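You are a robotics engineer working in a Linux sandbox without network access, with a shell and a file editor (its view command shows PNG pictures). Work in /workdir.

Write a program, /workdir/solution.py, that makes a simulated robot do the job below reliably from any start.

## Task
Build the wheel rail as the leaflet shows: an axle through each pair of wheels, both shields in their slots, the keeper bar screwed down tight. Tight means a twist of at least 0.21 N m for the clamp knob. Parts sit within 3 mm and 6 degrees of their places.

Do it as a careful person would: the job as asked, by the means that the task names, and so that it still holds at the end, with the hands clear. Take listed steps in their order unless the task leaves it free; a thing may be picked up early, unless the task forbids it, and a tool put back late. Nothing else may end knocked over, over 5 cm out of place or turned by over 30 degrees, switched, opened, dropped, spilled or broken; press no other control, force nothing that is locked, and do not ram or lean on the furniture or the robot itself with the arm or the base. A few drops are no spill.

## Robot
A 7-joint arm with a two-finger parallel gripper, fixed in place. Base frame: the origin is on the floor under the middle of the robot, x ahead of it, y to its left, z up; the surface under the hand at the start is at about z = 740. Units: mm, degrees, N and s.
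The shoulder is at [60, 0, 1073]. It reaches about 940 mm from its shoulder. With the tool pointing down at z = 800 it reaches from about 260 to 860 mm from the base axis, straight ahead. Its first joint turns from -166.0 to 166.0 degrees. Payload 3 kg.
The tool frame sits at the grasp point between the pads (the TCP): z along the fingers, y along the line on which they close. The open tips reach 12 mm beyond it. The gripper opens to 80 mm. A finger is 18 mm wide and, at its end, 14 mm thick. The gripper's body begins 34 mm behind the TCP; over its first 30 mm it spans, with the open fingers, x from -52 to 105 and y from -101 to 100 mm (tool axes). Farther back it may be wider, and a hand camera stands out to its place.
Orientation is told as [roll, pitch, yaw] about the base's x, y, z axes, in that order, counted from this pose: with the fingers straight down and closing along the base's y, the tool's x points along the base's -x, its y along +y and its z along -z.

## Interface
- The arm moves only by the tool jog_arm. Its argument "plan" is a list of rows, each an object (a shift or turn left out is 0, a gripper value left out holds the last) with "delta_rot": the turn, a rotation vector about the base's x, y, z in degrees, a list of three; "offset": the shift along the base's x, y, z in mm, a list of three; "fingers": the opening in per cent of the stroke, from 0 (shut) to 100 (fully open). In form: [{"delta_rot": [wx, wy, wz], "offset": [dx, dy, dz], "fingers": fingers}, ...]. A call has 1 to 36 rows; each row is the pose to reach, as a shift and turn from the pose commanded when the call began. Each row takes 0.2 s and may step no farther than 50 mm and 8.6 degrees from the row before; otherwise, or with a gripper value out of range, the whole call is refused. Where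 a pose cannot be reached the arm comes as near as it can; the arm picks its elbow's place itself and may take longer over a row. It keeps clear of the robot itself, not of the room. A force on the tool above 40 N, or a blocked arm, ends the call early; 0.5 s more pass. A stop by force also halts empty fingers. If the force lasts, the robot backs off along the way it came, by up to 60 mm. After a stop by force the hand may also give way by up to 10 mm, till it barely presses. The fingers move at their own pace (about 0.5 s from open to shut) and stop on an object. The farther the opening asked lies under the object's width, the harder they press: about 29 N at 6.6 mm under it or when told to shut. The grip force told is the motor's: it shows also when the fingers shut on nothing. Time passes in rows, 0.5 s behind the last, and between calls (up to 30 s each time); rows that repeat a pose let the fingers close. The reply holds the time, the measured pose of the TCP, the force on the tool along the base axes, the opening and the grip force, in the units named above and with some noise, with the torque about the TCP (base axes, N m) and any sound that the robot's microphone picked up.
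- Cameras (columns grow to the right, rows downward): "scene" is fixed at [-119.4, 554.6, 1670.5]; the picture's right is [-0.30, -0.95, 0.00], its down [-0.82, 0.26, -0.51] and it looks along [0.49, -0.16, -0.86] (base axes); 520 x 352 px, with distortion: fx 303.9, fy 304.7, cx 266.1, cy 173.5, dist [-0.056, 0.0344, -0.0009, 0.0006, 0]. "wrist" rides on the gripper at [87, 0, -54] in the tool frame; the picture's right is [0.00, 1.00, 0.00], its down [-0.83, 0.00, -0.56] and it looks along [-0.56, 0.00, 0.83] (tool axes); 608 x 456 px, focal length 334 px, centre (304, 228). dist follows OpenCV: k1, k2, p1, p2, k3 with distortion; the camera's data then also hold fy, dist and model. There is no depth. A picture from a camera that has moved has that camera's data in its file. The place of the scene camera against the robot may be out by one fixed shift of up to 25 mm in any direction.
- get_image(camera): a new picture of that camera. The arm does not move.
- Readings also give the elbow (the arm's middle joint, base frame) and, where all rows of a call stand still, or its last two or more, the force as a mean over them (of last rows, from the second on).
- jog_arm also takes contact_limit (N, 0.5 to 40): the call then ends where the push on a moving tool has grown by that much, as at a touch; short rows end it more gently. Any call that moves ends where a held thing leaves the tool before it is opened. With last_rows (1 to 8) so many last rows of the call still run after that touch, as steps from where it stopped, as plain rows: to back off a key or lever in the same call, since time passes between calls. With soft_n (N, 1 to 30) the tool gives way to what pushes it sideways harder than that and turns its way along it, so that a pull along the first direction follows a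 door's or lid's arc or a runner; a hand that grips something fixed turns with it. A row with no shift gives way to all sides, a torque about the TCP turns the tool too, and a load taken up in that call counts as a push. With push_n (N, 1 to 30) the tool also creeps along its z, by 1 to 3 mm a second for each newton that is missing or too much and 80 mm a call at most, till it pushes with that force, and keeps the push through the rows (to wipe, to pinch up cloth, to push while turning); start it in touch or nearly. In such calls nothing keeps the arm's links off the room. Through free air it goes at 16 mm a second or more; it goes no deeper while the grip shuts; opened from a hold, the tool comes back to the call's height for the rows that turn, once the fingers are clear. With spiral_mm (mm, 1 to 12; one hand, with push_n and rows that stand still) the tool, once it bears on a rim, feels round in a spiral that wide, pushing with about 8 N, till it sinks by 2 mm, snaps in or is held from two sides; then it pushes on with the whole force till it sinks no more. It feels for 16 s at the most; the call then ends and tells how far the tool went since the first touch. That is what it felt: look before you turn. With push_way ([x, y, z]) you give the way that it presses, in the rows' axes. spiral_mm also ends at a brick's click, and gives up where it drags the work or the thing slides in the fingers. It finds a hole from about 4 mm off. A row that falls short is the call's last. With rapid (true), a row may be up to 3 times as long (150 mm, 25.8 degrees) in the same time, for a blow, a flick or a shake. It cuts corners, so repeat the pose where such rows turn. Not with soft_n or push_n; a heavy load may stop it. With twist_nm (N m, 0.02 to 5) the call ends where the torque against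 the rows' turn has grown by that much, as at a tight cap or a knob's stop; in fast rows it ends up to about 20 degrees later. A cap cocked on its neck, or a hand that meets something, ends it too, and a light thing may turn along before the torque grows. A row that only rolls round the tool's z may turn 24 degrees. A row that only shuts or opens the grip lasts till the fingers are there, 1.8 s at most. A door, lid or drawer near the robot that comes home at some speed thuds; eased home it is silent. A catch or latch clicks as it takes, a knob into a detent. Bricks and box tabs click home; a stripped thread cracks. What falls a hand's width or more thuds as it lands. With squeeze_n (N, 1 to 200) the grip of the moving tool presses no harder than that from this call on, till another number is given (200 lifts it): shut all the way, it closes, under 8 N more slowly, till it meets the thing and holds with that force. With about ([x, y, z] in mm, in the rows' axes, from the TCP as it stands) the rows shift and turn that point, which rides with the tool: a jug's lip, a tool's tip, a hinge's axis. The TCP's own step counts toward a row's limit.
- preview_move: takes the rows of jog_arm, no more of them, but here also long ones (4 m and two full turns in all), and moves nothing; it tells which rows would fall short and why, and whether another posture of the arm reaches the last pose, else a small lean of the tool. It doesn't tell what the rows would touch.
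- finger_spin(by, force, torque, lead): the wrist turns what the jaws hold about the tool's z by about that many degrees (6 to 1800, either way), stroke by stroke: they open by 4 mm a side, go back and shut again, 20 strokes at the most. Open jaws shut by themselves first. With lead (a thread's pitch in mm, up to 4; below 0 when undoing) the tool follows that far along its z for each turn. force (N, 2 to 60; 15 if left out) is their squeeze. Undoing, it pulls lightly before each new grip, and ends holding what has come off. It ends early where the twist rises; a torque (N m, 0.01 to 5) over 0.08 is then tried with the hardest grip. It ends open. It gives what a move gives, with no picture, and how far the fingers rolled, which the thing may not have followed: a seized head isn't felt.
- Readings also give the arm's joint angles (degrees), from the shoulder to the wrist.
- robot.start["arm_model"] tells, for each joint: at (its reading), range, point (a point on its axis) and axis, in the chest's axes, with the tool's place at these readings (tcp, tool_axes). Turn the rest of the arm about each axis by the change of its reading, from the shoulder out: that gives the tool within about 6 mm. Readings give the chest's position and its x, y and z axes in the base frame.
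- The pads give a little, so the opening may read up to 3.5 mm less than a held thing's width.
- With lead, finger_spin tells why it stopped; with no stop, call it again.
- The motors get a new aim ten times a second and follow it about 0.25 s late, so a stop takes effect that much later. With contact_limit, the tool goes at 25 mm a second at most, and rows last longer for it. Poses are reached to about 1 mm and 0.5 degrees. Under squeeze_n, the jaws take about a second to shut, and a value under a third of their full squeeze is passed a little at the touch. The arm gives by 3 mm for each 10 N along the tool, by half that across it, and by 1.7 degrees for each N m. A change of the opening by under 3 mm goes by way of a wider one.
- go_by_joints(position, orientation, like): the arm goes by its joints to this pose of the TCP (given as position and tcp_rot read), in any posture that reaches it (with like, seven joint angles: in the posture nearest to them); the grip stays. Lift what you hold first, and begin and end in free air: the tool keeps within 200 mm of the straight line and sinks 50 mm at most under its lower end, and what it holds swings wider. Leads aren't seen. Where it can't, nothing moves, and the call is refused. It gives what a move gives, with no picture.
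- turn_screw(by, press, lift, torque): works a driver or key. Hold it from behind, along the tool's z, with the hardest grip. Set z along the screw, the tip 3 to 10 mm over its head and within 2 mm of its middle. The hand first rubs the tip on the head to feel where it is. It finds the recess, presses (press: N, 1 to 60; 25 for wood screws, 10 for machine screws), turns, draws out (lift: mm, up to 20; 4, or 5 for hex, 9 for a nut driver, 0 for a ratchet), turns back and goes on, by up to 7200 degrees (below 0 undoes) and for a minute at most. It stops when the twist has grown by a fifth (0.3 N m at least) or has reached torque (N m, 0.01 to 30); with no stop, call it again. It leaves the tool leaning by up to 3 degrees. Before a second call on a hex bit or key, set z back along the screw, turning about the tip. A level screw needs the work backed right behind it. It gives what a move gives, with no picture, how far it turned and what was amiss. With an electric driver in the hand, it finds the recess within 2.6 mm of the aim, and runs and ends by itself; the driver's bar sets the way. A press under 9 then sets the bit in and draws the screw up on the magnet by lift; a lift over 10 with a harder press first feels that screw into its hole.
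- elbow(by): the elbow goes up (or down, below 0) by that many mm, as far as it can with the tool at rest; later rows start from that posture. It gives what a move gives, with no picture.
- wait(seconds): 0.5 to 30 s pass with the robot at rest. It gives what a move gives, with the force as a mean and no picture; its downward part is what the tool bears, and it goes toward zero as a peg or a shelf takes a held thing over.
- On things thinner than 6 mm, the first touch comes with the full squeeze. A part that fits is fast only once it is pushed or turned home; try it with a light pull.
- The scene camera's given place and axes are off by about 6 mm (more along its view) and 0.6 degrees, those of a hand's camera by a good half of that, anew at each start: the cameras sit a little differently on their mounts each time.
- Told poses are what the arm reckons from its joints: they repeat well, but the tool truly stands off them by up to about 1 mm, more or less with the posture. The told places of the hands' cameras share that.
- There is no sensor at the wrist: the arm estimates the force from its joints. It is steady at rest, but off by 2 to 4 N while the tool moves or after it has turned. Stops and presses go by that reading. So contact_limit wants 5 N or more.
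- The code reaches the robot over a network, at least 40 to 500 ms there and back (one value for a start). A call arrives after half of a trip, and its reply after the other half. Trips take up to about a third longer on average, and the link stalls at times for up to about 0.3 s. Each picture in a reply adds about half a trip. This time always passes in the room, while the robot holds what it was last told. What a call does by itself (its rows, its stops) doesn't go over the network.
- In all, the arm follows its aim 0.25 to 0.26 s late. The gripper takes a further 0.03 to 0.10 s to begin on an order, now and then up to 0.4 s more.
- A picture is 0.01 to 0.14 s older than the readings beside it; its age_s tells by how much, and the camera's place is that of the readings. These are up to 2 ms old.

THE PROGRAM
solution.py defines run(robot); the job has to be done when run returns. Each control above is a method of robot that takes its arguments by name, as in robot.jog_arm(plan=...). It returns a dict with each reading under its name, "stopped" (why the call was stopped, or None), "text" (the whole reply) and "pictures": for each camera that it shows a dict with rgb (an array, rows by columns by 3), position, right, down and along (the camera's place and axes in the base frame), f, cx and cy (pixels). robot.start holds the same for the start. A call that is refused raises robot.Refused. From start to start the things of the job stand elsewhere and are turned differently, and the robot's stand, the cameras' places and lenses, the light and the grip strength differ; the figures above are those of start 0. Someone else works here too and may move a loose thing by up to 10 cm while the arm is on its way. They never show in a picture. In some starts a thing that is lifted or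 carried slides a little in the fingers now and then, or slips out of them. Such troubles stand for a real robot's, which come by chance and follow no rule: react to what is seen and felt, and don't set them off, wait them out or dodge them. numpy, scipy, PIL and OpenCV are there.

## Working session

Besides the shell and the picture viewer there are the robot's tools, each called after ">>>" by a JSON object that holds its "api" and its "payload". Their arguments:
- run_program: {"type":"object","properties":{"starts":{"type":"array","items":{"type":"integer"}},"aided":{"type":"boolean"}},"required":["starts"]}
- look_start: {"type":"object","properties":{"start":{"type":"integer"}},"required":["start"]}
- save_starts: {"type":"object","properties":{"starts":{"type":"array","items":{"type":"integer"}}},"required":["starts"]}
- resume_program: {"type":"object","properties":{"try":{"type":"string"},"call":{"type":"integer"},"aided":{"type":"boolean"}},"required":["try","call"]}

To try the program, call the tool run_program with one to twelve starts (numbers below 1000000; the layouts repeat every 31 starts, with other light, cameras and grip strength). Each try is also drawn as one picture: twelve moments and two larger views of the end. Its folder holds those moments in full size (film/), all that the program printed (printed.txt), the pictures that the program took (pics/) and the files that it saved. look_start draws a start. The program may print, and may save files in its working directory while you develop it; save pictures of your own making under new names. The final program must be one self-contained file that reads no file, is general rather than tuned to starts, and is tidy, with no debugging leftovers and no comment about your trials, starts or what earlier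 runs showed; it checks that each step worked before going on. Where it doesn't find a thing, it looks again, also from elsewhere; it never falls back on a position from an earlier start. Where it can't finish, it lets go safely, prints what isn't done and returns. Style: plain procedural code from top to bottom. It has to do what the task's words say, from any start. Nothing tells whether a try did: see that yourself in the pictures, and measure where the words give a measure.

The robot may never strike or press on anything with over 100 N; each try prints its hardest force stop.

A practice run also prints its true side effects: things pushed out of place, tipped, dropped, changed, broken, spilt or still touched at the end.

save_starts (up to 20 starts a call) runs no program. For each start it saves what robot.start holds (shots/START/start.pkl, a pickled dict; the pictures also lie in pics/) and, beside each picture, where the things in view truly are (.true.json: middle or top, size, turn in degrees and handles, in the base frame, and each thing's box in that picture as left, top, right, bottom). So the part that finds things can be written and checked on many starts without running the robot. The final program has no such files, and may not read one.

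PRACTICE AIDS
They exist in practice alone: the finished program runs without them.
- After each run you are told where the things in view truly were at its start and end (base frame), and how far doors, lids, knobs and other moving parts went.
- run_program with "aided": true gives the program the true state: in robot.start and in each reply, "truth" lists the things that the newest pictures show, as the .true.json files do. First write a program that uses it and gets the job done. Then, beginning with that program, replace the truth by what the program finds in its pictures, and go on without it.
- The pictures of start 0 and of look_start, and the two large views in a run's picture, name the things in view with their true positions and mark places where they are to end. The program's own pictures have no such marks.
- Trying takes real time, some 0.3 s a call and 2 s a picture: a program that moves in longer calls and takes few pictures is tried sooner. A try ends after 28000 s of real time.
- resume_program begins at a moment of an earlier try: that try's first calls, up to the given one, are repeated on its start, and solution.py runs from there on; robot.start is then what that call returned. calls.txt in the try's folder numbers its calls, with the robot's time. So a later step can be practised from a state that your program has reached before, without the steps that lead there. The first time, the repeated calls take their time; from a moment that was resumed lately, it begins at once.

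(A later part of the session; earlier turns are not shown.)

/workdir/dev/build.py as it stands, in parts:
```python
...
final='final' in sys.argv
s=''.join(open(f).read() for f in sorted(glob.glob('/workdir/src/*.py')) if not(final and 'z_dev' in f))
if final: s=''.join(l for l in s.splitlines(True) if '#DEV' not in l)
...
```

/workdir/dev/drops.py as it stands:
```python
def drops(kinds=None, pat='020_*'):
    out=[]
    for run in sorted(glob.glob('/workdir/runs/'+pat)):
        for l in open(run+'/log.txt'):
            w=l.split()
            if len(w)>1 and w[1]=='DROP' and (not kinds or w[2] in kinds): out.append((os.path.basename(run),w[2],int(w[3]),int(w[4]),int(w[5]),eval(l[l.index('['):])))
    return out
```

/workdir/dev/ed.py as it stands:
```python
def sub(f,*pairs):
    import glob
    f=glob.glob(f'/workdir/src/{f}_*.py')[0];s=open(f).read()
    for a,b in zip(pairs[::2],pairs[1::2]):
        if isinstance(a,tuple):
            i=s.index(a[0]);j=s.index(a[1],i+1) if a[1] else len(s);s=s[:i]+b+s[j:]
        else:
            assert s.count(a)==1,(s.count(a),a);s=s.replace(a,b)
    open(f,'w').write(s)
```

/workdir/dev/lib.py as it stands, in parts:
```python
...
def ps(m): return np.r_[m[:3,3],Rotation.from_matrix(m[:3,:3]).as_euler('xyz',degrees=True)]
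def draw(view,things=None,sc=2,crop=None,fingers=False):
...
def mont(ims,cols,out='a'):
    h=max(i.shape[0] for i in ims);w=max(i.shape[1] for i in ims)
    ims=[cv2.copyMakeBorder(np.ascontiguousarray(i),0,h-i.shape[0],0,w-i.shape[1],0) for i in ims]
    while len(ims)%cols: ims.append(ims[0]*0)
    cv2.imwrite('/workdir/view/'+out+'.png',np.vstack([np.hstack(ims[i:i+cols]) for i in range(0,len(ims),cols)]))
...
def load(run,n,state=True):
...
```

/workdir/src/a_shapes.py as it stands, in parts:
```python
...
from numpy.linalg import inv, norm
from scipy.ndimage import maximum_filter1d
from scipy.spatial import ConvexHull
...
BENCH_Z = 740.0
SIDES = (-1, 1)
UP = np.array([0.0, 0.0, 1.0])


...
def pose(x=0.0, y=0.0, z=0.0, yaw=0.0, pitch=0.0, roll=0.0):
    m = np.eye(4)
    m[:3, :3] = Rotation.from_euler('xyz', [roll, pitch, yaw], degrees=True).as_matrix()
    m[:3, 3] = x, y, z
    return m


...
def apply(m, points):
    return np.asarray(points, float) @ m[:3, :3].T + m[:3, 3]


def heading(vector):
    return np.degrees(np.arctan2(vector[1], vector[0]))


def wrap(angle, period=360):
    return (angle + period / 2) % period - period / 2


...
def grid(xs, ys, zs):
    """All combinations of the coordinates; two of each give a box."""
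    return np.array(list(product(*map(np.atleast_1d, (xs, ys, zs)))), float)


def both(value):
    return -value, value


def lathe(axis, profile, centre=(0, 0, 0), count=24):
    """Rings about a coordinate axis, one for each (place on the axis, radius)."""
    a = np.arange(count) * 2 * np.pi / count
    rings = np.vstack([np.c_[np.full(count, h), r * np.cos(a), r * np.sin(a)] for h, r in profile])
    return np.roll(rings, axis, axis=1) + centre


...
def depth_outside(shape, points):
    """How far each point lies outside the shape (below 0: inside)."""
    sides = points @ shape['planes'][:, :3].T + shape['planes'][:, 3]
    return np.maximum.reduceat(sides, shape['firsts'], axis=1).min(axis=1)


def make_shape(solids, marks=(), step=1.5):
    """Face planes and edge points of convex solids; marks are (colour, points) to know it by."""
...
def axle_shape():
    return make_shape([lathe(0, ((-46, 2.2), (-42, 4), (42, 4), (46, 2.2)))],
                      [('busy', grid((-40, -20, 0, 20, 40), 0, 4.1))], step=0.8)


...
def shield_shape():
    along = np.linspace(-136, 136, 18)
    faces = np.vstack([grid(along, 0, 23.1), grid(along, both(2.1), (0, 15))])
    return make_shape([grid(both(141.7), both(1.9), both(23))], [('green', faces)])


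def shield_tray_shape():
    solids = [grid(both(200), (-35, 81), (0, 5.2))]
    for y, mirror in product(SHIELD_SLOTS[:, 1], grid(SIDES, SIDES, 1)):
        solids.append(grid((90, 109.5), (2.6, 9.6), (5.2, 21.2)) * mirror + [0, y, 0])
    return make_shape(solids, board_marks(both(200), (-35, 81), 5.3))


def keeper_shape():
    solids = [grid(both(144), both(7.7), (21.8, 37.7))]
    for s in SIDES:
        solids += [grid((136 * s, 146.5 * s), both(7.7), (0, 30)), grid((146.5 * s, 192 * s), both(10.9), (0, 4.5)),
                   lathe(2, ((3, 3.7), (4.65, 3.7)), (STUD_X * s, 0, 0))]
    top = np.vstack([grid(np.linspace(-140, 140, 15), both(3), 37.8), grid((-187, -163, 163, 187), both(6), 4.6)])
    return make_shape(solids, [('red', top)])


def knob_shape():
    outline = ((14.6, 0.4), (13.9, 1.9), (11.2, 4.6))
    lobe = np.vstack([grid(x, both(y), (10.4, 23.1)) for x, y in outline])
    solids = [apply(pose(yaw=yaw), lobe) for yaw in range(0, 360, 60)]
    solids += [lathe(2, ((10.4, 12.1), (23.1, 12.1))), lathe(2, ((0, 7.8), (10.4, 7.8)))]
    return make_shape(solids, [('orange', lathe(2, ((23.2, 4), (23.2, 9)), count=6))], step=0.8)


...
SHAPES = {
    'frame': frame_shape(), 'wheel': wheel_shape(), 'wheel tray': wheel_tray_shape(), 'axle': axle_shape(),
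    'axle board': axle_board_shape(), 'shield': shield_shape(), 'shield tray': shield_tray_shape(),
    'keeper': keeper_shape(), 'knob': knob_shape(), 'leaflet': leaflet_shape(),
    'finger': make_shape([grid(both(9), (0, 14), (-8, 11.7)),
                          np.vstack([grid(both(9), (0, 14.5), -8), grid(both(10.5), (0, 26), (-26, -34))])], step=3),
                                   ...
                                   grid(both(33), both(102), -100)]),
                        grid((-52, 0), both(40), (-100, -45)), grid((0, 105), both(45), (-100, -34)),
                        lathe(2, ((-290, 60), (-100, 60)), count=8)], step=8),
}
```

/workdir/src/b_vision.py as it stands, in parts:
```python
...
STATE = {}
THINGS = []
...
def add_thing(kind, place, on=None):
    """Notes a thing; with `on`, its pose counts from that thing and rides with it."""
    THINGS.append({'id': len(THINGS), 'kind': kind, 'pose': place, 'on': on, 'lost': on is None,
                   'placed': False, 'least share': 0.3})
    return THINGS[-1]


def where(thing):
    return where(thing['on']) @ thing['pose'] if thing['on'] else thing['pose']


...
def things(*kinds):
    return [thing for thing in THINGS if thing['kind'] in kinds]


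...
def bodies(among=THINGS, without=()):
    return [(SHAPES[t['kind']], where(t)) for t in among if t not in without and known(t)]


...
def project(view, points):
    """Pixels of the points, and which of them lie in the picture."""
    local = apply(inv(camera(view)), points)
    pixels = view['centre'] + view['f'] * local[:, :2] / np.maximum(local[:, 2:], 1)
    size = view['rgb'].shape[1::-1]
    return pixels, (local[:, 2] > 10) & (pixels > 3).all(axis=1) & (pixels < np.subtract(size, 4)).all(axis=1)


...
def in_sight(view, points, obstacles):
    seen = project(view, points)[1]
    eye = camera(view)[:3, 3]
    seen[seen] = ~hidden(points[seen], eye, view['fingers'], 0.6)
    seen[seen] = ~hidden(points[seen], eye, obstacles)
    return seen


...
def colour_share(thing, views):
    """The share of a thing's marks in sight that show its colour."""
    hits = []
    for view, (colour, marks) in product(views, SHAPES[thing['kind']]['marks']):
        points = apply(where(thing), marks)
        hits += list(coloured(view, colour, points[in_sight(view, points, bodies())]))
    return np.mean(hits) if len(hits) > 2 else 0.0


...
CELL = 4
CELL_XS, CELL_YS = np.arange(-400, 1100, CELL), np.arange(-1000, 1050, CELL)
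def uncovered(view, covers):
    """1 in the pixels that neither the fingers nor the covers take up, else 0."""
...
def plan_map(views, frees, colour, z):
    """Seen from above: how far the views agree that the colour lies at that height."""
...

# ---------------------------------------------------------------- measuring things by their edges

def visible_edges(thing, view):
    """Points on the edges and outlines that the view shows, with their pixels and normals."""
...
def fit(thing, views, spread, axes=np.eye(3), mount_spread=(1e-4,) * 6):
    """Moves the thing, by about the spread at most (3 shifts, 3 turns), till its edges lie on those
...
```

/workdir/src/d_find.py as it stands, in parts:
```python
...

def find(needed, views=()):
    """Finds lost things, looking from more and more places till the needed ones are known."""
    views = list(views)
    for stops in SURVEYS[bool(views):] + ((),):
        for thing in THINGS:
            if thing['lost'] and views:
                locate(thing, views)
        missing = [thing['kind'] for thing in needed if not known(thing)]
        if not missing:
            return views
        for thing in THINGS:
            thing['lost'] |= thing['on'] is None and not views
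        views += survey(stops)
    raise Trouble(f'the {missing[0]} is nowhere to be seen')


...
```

View /workdir/view/a.png

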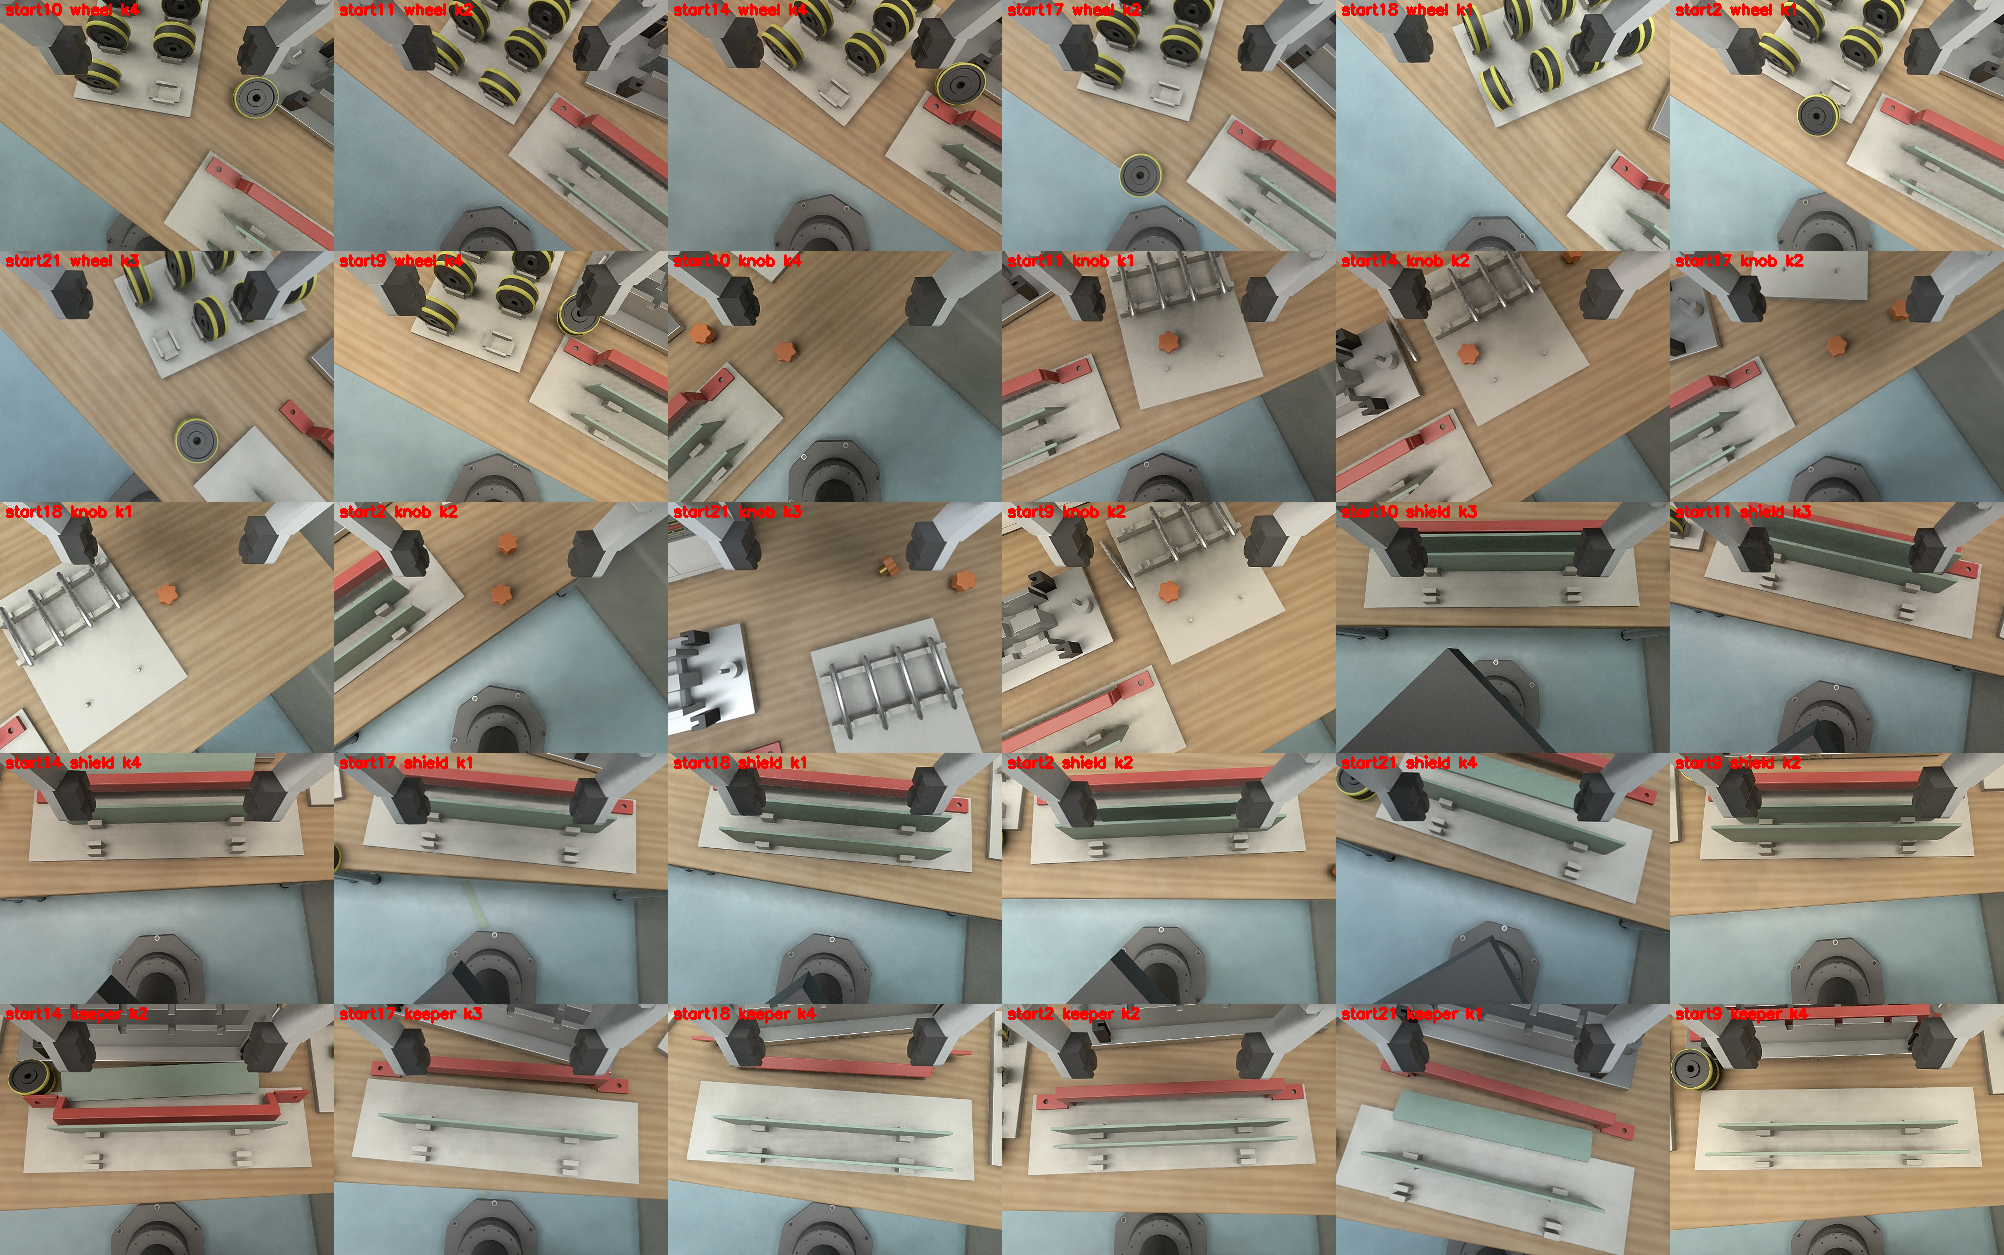

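```bash
cd /workdir && python - <<'E'
exec(open('dev/ed.py').read())
sub('a', "grid((-52, 0), both(40), (-100, -45)), grid((0, 105), both(45), (-100, -34)),\n                        lathe(2,",
 "np.vstack([grid((0, 88), both(30), -48), grid((0, 125), both(30), (-80, -100))]),\n                        grid((-52, 0), both(40), (-100, -45)), lathe(2,",
 "[('busy', grid((-40, -20, 0, 20, 40), 0, 4.1))]", "[('busy', grid(np.linspace(-42, 42, 8), 0, 0))]",
 ("    along = np.linspace(-136, 136, 18)", "\n\ndef shield_tray"), """    return make_shape([grid(both(141.7), both(1.9), both(23))],
                      [('green', grid(np.linspace(-136, 136, 18), 0, (-19, 0, 22)))])
""",
 ("    top = np.vstack([grid(np.linspace(-140", "\n\ndef knob"), """    inside = np.vstack([grid(np.linspace(-140, 140, 15), both(3), 35), grid((-187, -163, 163, 187), both(6), 2.5)])
    return make_shape(solids, [('red', inside)])
""",
 "lathe(2, ((23.2, 4), (23.2, 9)), count=6)", "lathe(2, ((3, 5), (20, 9.5)), count=6)",
 "SIDES = (-1, 1)\n", "SIDES = (-1, 1)\nONE_COLOURED = ('axle', 'shield', 'keeper', 'knob')\n",
 "'placed': False, 'least share': 0.3}", "'fallen': False, 'placed': False, 'least share': 0.3, 'setbacks': 0}",
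 "def wrap(", '''def tilt(m):
    """The angle between the pose's z and the vertical."""
    return np.degrees(np.arccos(np.clip(m[2, 2], -1, 1)))


def wrap(''')
sub('b', "    hits = []\n    for view, (colour", "    hits, obstacles = [], bodies(without=[thing] if thing['kind'] in ONE_COLOURED else [])\n    for view, (colour",
 "points[in_sight(view, points, bodies())]))", "points[in_sight(view, points, obstacles)]))",
 "# ---------------------------------------------------------------- measuring things", '''def unexplained(view, kind):
    """1 in the pixels where no known thing could be taken for a part of that kind, else 0."""
    free = uncovered(view, bodies(things(kind, 'leaflet')))
    if kind == 'axle':
        for thing in filter(known, THINGS):
            for column, row in visible_edges(thing, view)[1].round().astype(int).tolist():
                cv2.circle(free, (column, row), 4, 0, -1)
    return free


def likely_poses(kind, views, count=6):
    """The poses, however turned, at which the views best show a part's colour, with their scores.
    They are bred from random tries."""
    chance = np.random.default_rng(0)
    colour, edges = SHAPES[kind]['marks'][0][0], chance.permutation(SHAPES[kind]['edges'])[:90]
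    marks = edges[:, 0] - 0.6 * (edges[:, 2] + edges[:, 3])
    frees = [unexplained(view, kind) for view in views]
    corner = np.array([CELL_XS[0], CELL_YS[0], STATE['bench'] - 2])
    volume = np.dstack([plan_map(views, frees, colour, corner[2] + z) for z in range(0, 120, CELL)])
    cells = np.argwhere(volume > 0.5)
    if not len(cells):
        return []
    weights = volume[tuple(cells.T)].astype(float) ** 10
    angles = np.c_[chance.uniform(-180, 180, 20000), chance.normal(0, 6, 20000), chance.uniform(-180, 180, 20000)]
    tries = np.c_[corner + CELL * chance.choice(cells, 20000, p=weights / weights.sum()), angles]
    tries[:, :3] -= Rotation.from_euler('xyz', angles, degrees=True).apply(chance.choice(marks, 20000))

    def score(numbers):
        turns = Rotation.from_euler('xyz', numbers[:, 3:], degrees=True).as_matrix()
        points = (turns @ marks.T + (numbers[:, :3] - corner)[..., None]) / CELL
        return map_coordinates(volume, points.transpose(1, 0, 2), order=1).mean(axis=1)

    tries = tries[np.argsort(-score(tries))[:400]]
    sizes = norm([marks[:, [1, 2]], marks[:, [0, 2]], marks[:, [0, 1]]], axis=2).max(axis=1)
    for step in np.geomspace(8, 0.7, 16):
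        brood = tries + chance.normal(0, step, (16, *tries.shape)) * np.r_[0.6, 0.6, 0.6, np.degrees(1 / sizes)]
        brood[0] = tries
        scores = score(brood.reshape(-1, 6)).reshape(16, -1)
        tries = brood[scores.argmax(axis=0), np.arange(len(tries))]
    poses, scores = [], scores.max(axis=0)
    for k in np.argsort(-scores):
        place = pose(*tries[k, :3], *tries[k, :2:-1])
        apart = [depth_outside(SHAPES[kind], apply(inv(other) @ place, marks)).max() for _, other in poses]
        if len(poses) < count and min(apart, default=np.inf) > 5:
            poses.append((scores[k], place))
    return poses


# ---------------------------------------------------------------- measuring things''')
sub('a', "import maximum_filter1d", "import map_coordinates, maximum_filter1d")
sub('d', "def find(needed", '''def righted(kind, place):
    """Of the poses in which a part fills the same room, the most upright one."""
    up = place[2, :3]
    if kind == 'wheel':
        return place @ pose(pitch=heading(up[[2, 0]]))
    if kind == 'axle':
        return place @ pose(roll=-heading(up[[2, 1]]))
    return place @ pose(roll=180) if kind == 'shield' and up[2] < 0 else place


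def any_way(kind, shift):
    """The spread for a part that may lie in any way: so much at each of its ends."""
    half = (SHAPES[kind]['high'] - SHAPES[kind]['low']) / 2
    return np.r_[shift, shift, shift, np.degrees(shift / norm([half[[1, 2]], half[[0, 2]], half[[0, 1]]], axis=1))].clip(0, 15)


def locate_fallen(part, views):
    """Looks for a part that may lie in any way. Returns how well it shows, from 0 to 1."""
    kind, fits = part['kind'], [(0, where(part))]
    part.update({'lost': True, 'fallen': True})
    guesses = [place for score, place in likely_poses(kind, views) if score > 0.4]
    if kind == 'knob':
        middles = [pose(*apply(place, (0, 0, 14))) for place in guesses[:1]]
        guesses += [middle @ pose(roll=roll) @ pose(z=-14) for middle in middles for roll in (0, 180)]
        guesses = [place @ pose(yaw=yaw) for place in guesses for yaw in (0, 20, 40)]
    part.update({'lost': False, 'on': None})
    for part['pose'] in guesses:
        for shift in (5, 2):
            share = fit(part, views, any_way(kind, shift), part['pose'][:3, :3])
        fits.append((share * colour_share(part, views), part['pose']))
        log('fallen', kind, share, colour_share(part, views), righted(kind, part['pose']))  #DEV
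    best, place = max(fits, key=lambda result: result[0])
    part.update({'pose': righted(kind, place), 'lost': best < 0.45})
    return best


def find(needed''')
E
cat > /tmp/t.py <<'E'
exec(open('dev/lib.py').read());exec(open('dev/drops.py').read())
ims=[];L=[]
def log(*a): L.append('%d/%d'%(a[2]*100,a[3]*100))
for run,kind,i,k,n,tr in drops(sys.argv[1:]):
    V=[load(run,m) for m in (n-2,n-1,n)];p=THINGS[i];t0=time.time();L.clear()
    b=locate_fallen(p,V);c=apply(where(p),(SHAPES[kind]['high']+SHAPES[kind]['low'])/2)
    t=min(tr,key=lambda t:norm(c-t[0]),default=([0,0,0],0,0))
    print(run[4:],kind,'%.2f %.0fs'%(b,time.time()-t0),ps(where(p)).round(),(c-t[0]).round(1),t[1:],*L)
    v=max(V,key=lambda v:len(visible_edges(p,v)[0]));q=np.array([608,456])-project(v,[c])[0][0];q=q.clip([100,100],[508,356])
    ims.append(draw(v,[p],2,(q[0]-100,q[1]-100,q[0]+100,q[1]+100)) if kind not in('shield','keeper') else draw(v,[p],.8))
mont(ims,4)
E
python /tmp/t.py wheel axle
```

```text
Traceback (most recent call last):
  File "<stdin>", line 2, in <module>
  File "<string>", line 8, in sub
AssertionError: (0, "'placed': False, 'least share': 0.3}")
Traceback (most recent call last):
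  File "/tmp/t.py", line 6, in <module>
    b=locate_fallen(p,V);c=apply(where(p),(SHAPES[kind]['high']+SHAPES[kind]['low'])/2)
      ^^^^^^^^^^^^^
NameError: name 'locate_fallen' is not defined
```

View /workdir/view/a.png

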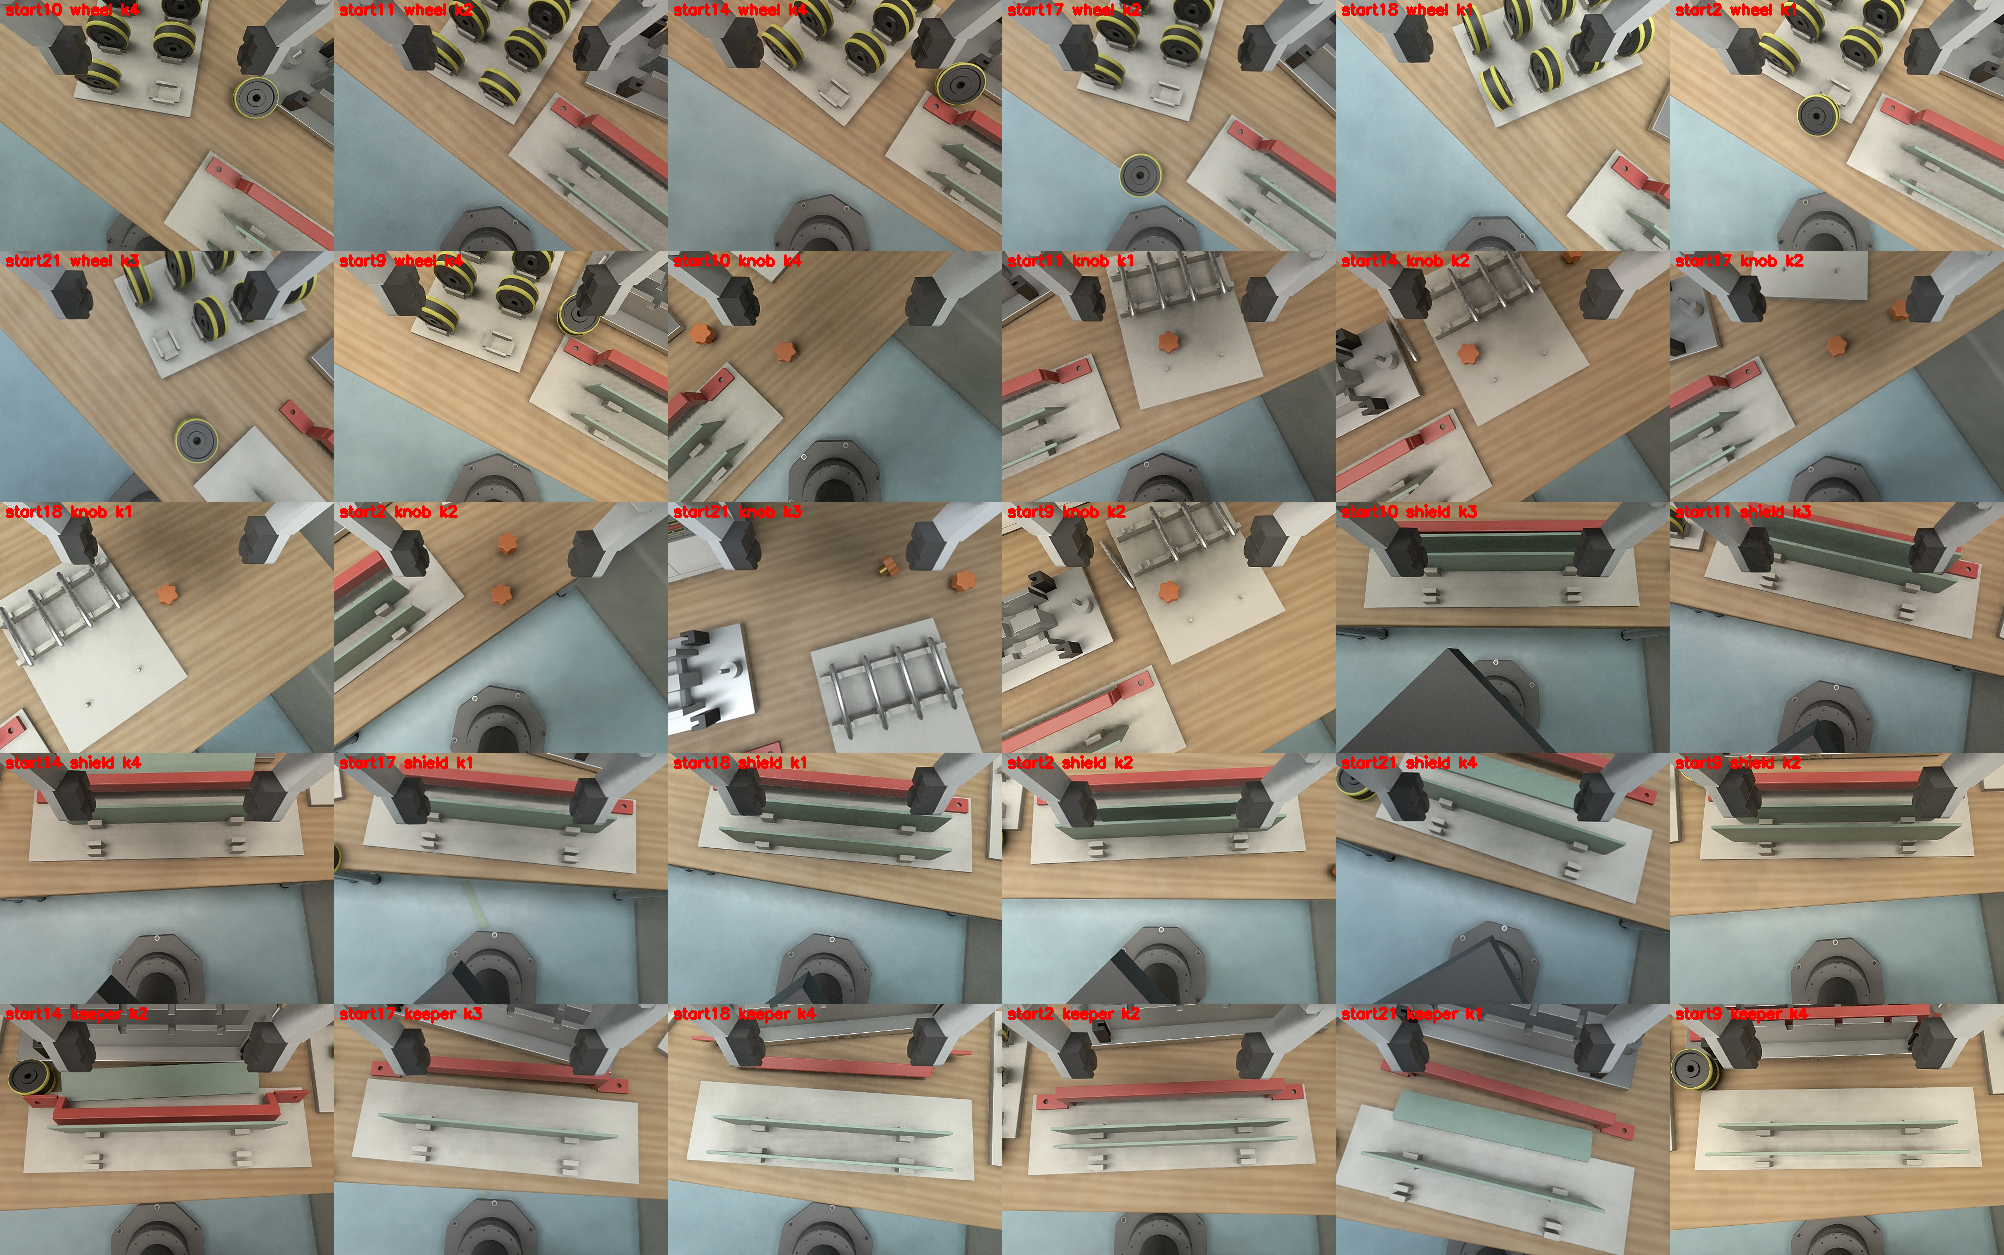

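```bash
cd /workdir && cat > dev/ed.py <<'E'
def sub(*pairs):
    import glob
    for a,b in zip(pairs[::2],pairs[1::2]):
        key=a[0] if isinstance(a,tuple) else a
        hits=[f for f in sorted(glob.glob('/workdir/src/*.py')) for _ in range(open(f).read().count(key))]
        if len(hits)!=1: print('!! SKIPPED',len(hits),key[:70]);continue
        s=open(hits[0]).read()
        if isinstance(a,tuple):
            i=s.index(a[0]);j=s.index(a[1],i+1) if a[1] else len(s);s=s[:i]+b+s[j:]
        else: s=s.replace(a,b)
        open(hits[0],'w').write(s)
E
python - <<'E'
exec(open('dev/ed.py').read())
sub("grid((-52, 0), both(40), (-100, -45)), grid((0, 105), both(45), (-100, -34)),\n                        lathe(2,",
 "np.vstack([grid((0, 88), both(30), -48), grid((0, 125), both(30), (-80, -100))]),\n                        grid((-52, 0), both(40), (-100, -45)), lathe(2,",
 "[('busy', grid((-40, -20, 0, 20, 40), 0, 4.1))]", "[('busy', grid(np.linspace(-42, 42, 8), 0, 0))]",
 ("    along = np.linspace(-136, 136, 18)", "\n\ndef shield_tray"), """    return make_shape([grid(both(141.7), both(1.9), both(23))],
                      [('green', grid(np.linspace(-136, 136, 18), 0, (-10, 6, 22)))])
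""",
 ("    top = np.vstack([grid(np.linspace(-140", "\n\ndef knob"), """    inside = np.vstack([grid(np.linspace(-140, 140, 15), both(3), 35), grid((-187, -163, 163, 187), both(6), 2.5)])
    return make_shape(solids, [('red', inside)])
""",
 "lathe(2, ((23.2, 4), (23.2, 9)), count=6)", "lathe(2, ((12, 4), (20, 9.5)), count=6)",
 "SIDES = (-1, 1)\n", "SIDES = (-1, 1)\nONE_COLOURED = ('axle', 'shield', 'keeper', 'knob')\n",
 "'placed': False, 'least share': 0.3}", "'fallen': False, 'placed': False, 'least share': 0.3, 'setbacks': 0}",
 "def wrap(", '''def tilt(m):
    """The angle between the pose's z and the vertical."""
    return np.degrees(np.arccos(np.clip(m[2, 2], -1, 1)))


def wrap(''',
 "    hits = []\n    for view, (colour", "    hits, obstacles = [], bodies(without=[thing] if thing['kind'] in ONE_COLOURED else [])\n    for view, (colour",
 "points[in_sight(view, points, bodies())]))", "points[in_sight(view, points, obstacles)]))",
 "# ---------------------------------------------------------------- measuring things", '''def unexplained(view, kind):
    """1 in the pixels where no known thing could be taken for a part of that kind, else 0."""
    free = uncovered(view, bodies(things(kind, 'leaflet')))
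    if kind == 'axle':
        for thing in filter(known, THINGS):
            for column, row in visible_edges(thing, view)[1].round().astype(int).tolist():
                cv2.circle(free, (column, row), 4, 0, -1)
    return free


def likely_poses(kind, views, count=6):
    """The poses, however turned, at which the views best show a part's colour, with their scores.
    They are bred from random tries."""
    chance = np.random.default_rng(0)
    colour, edges = SHAPES[kind]['marks'][0][0], chance.permutation(SHAPES[kind]['edges'])[:90]
    marks = edges[:, 0] - 0.6 * (edges[:, 2] + edges[:, 3])
    frees = [unexplained(view, kind) for view in views]
    corner = np.array([CELL_XS[0], CELL_YS[0], STATE['bench'] - 2])
    volume = np.dstack([plan_map(views, frees, colour, corner[2] + z) for z in range(0, 120, CELL)])
    cells = np.argwhere(volume > 0.5)
    if not len(cells):
        return []
    weights = volume[tuple(cells.T)].astype(float) ** 10
    angles = np.c_[chance.uniform(-180, 180, 20000), chance.normal(0, 6, 20000), chance.uniform(-180, 180, 20000)]
    tries = np.c_[corner + CELL * chance.choice(cells, 20000, p=weights / weights.sum()), angles]
    tries[:, :3] -= Rotation.from_euler('xyz', angles, degrees=True).apply(chance.choice(marks, 20000))

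    def score(numbers):
        turns = Rotation.from_euler('xyz', numbers[:, 3:], degrees=True).as_matrix()
        points = (turns @ marks.T + (numbers[:, :3] - corner)[..., None]) / CELL
        return map_coordinates(volume, points.transpose(1, 0, 2), order=1).mean(axis=1)

    tries = tries[np.argsort(-score(tries))[:400]]
    sizes = norm([marks[:, [1, 2]], marks[:, [0, 2]], marks[:, [0, 1]]], axis=2).max(axis=1)
    for step in np.geomspace(8, 0.7, 16):
        brood = tries + chance.normal(0, step, (16, *tries.shape)) * np.r_[0.6, 0.6, 0.6, np.degrees(1 / sizes)]
        brood[0] = tries
        scores = score(brood.reshape(-1, 6)).reshape(16, -1)
        tries = brood[scores.argmax(axis=0), np.arange(len(tries))]
    poses, scores = [], scores.max(axis=0)
    for k in np.argsort(-scores):
        place = pose(*tries[k, :3], *tries[k, :2:-1])
        apart = [depth_outside(SHAPES[kind], apply(inv(other) @ place, marks)).max() for _, other in poses]
        if len(poses) < count and min(apart, default=np.inf) > 5:
            poses.append((scores[k], place))
    return poses


# ---------------------------------------------------------------- measuring things''',
 "import maximum_filter1d", "import map_coordinates, maximum_filter1d",
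 "def find(needed", '''def righted(kind, place):
    """Of the poses in which a part fills the same room, the most upright one."""
    up = place[2, :3]
    if kind == 'wheel':
        return place @ pose(pitch=heading(up[[2, 0]]))
    if kind == 'axle':
        return place @ pose(roll=-heading(up[[2, 1]]))
    return place @ pose(roll=180) if kind == 'shield' and up[2] < 0 else place


def any_way(kind, shift):
    """The spread for a part that may lie in any way: so much at each of its ends."""
    half = (SHAPES[kind]['high'] - SHAPES[kind]['low']) / 2
    return np.r_[[shift] * 3, np.degrees(shift / np.sqrt(half @ half - half ** 2)).clip(0, 15)]


def locate_fallen(part, views):
    """Looks for a part that may lie in any way. Returns how well it shows, from 0 to 1."""
    kind, fits = part['kind'], [(0, where(part))]
    part.update({'lost': True, 'fallen': True})
    guesses = [place for score, place in likely_poses(kind, views) if score > 0.4]
    if kind == 'knob':
        middles = [pose(*apply(place, (0, 0, 14))) for place in guesses[:1]]
        guesses += [middle @ pose(roll=roll) @ pose(z=-14) for middle in middles for roll in (0, 180)]
        guesses = [place @ pose(yaw=yaw) for place in guesses for yaw in (0, 20, 40)]
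    part.update({'lost': False, 'on': None})
    for part['pose'] in guesses:
        for shift in (5, 2):
            share = fit(part, views, any_way(kind, shift), part['pose'][:3, :3])
        fits.append((share * colour_share(part, views), part['pose']))
        log('fallen', kind, share, colour_share(part, views), righted(kind, part['pose']))  #DEV
    best, place = max(fits, key=lambda result: result[0])
    part.update({'pose': righted(kind, place), 'lost': best < 0.45})
    return best


def find(needed''')
E
python /tmp/t.py wheel axle
```

```text
start10 wheel 0.76 2s [269. 486. 759. -72.   0. -47.] [ 0.3 -0.1  0.8] (-103.0, 18) 87/84 70/78 65/74 87/85 75/76 73/73
start10 axle 0.67 1s [525. 282. 778.  -0.  58. 137.] [-140.6   31.9   33.8] (141.0, 90) 66/100 43/100 62/100 45/100 56/100 59/80
start11 wheel 0.85 2s [143. 577. 780.  -0.   0. -40.] [ 0.  -0.3  1.1] (-40.0, 90) 93/90 93/88 92/90 93/90 92/89 91/87
start11 axle 0.74 2s [606. 266. 767.   0.   0.  35.] [ 0.3 -0.9  0.9] (-54.0, 90) 70/100 55/95 59/88 74/100 44/28 71/95
start14 wheel 0.86 1s [341. 487. 766. -54.   0. -45.] [1.3 0.1 1. ] (-52.0, 35) 63/69 60/78 76/82 77/78 75/79 92/92
start14 axle 0.84 1s [495. 279. 746.  -0.   6. -48.] [-169.2  -25.4    2.3] (136.0, 90) 50/100 84/100 0/0 75/100 72/100 0/0
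start17 wheel 0.43 1s [121. 462. 754. -83.   0.  48.] [0.  1.2 3.7] (123.0, 180) 52/29 41/23 33/32 85/50 56/46 55/21
start17 axle 0.53 1s [1050.  267.  795.    0.  -31. -171.] [250.5  39.4  28.8] (-79.0, 90) 58/77 60/88 45/66 57/77 53/25 45/11
start18 wheel 0.79 2s [ 57. 628. 781.  16.   0. -67.] [-0.5 -0.4  1.1] (-66.0, 106) 93/82 93/84 51/76 52/75 93/81 50/66
start18 axle 0.67 2s [618. 309. 766.  -0.   1.  45.] [-0.4  0.3 -0. ] (-45.0, 90) 69/95 67/95 65/100 54/94 69/95 56/100
start2 wheel 0.68 2s [151. 467. 761. -66.   0. -44.] [0.7 0.6 0.5] (-43.0, 157) 85/79 61/64 62/74 56/58 66/67 86/78
start2 axle 0.58 2s [770. 263. 763.   0.  12.  29.] [ 7.5  3.3 -3. ] (-58.0, 90) 64/62 61/95 43/0 69/70 71/70 41/87
start21 wheel 0.82 1s [ 104.  519.  751.  -71.    0. -156.] [ 1.2 -0.4  0.7] (-167.0, 180) 91/90 49/41 47/34 72/50 71/60 43/32
start21 axle 0.78 1s [ 580.  236.  767.    0.   -0. -139.] [-0.1  0.3  1.1] (-50.0, 90) 72/100 59/100 46/100 78/100 51/100 57/100
start9 wheel 0.81 2s [618. 159. 760.  80.  -0.  89.] [ 0.  -0.3  1. ] (-93.0, 9) 98/81 75/67 91/76 98/77 98/82 70/67
start9 axle 0.67 1s [1034. -666.  781.    0.   22.  -38.] [ 314.2 -240.2   14.8] (-93.0, 90) 0/100 0/100 0/100 66/100 61/100 0/100
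```

```bash
cd /workdir && cat > /tmp/t2.py <<'E'
exec(open('dev/lib.py').read());exec(open('dev/drops.py').read())
ims=[]
def log(*a): 0
for run,kind,i,k,n,tr in drops(['axle']):
    if run[9:] not in ('10','14','9'): continue
    V=[load(run,m) for m in (n-2,n-1,n)];p=THINGS[i];locate_fallen(p,V)
    ims+=[draw(v,[p],1.05) for v in V]
mont(ims,3)
E
python /tmp/t2.py
```

```text
(no output)
```

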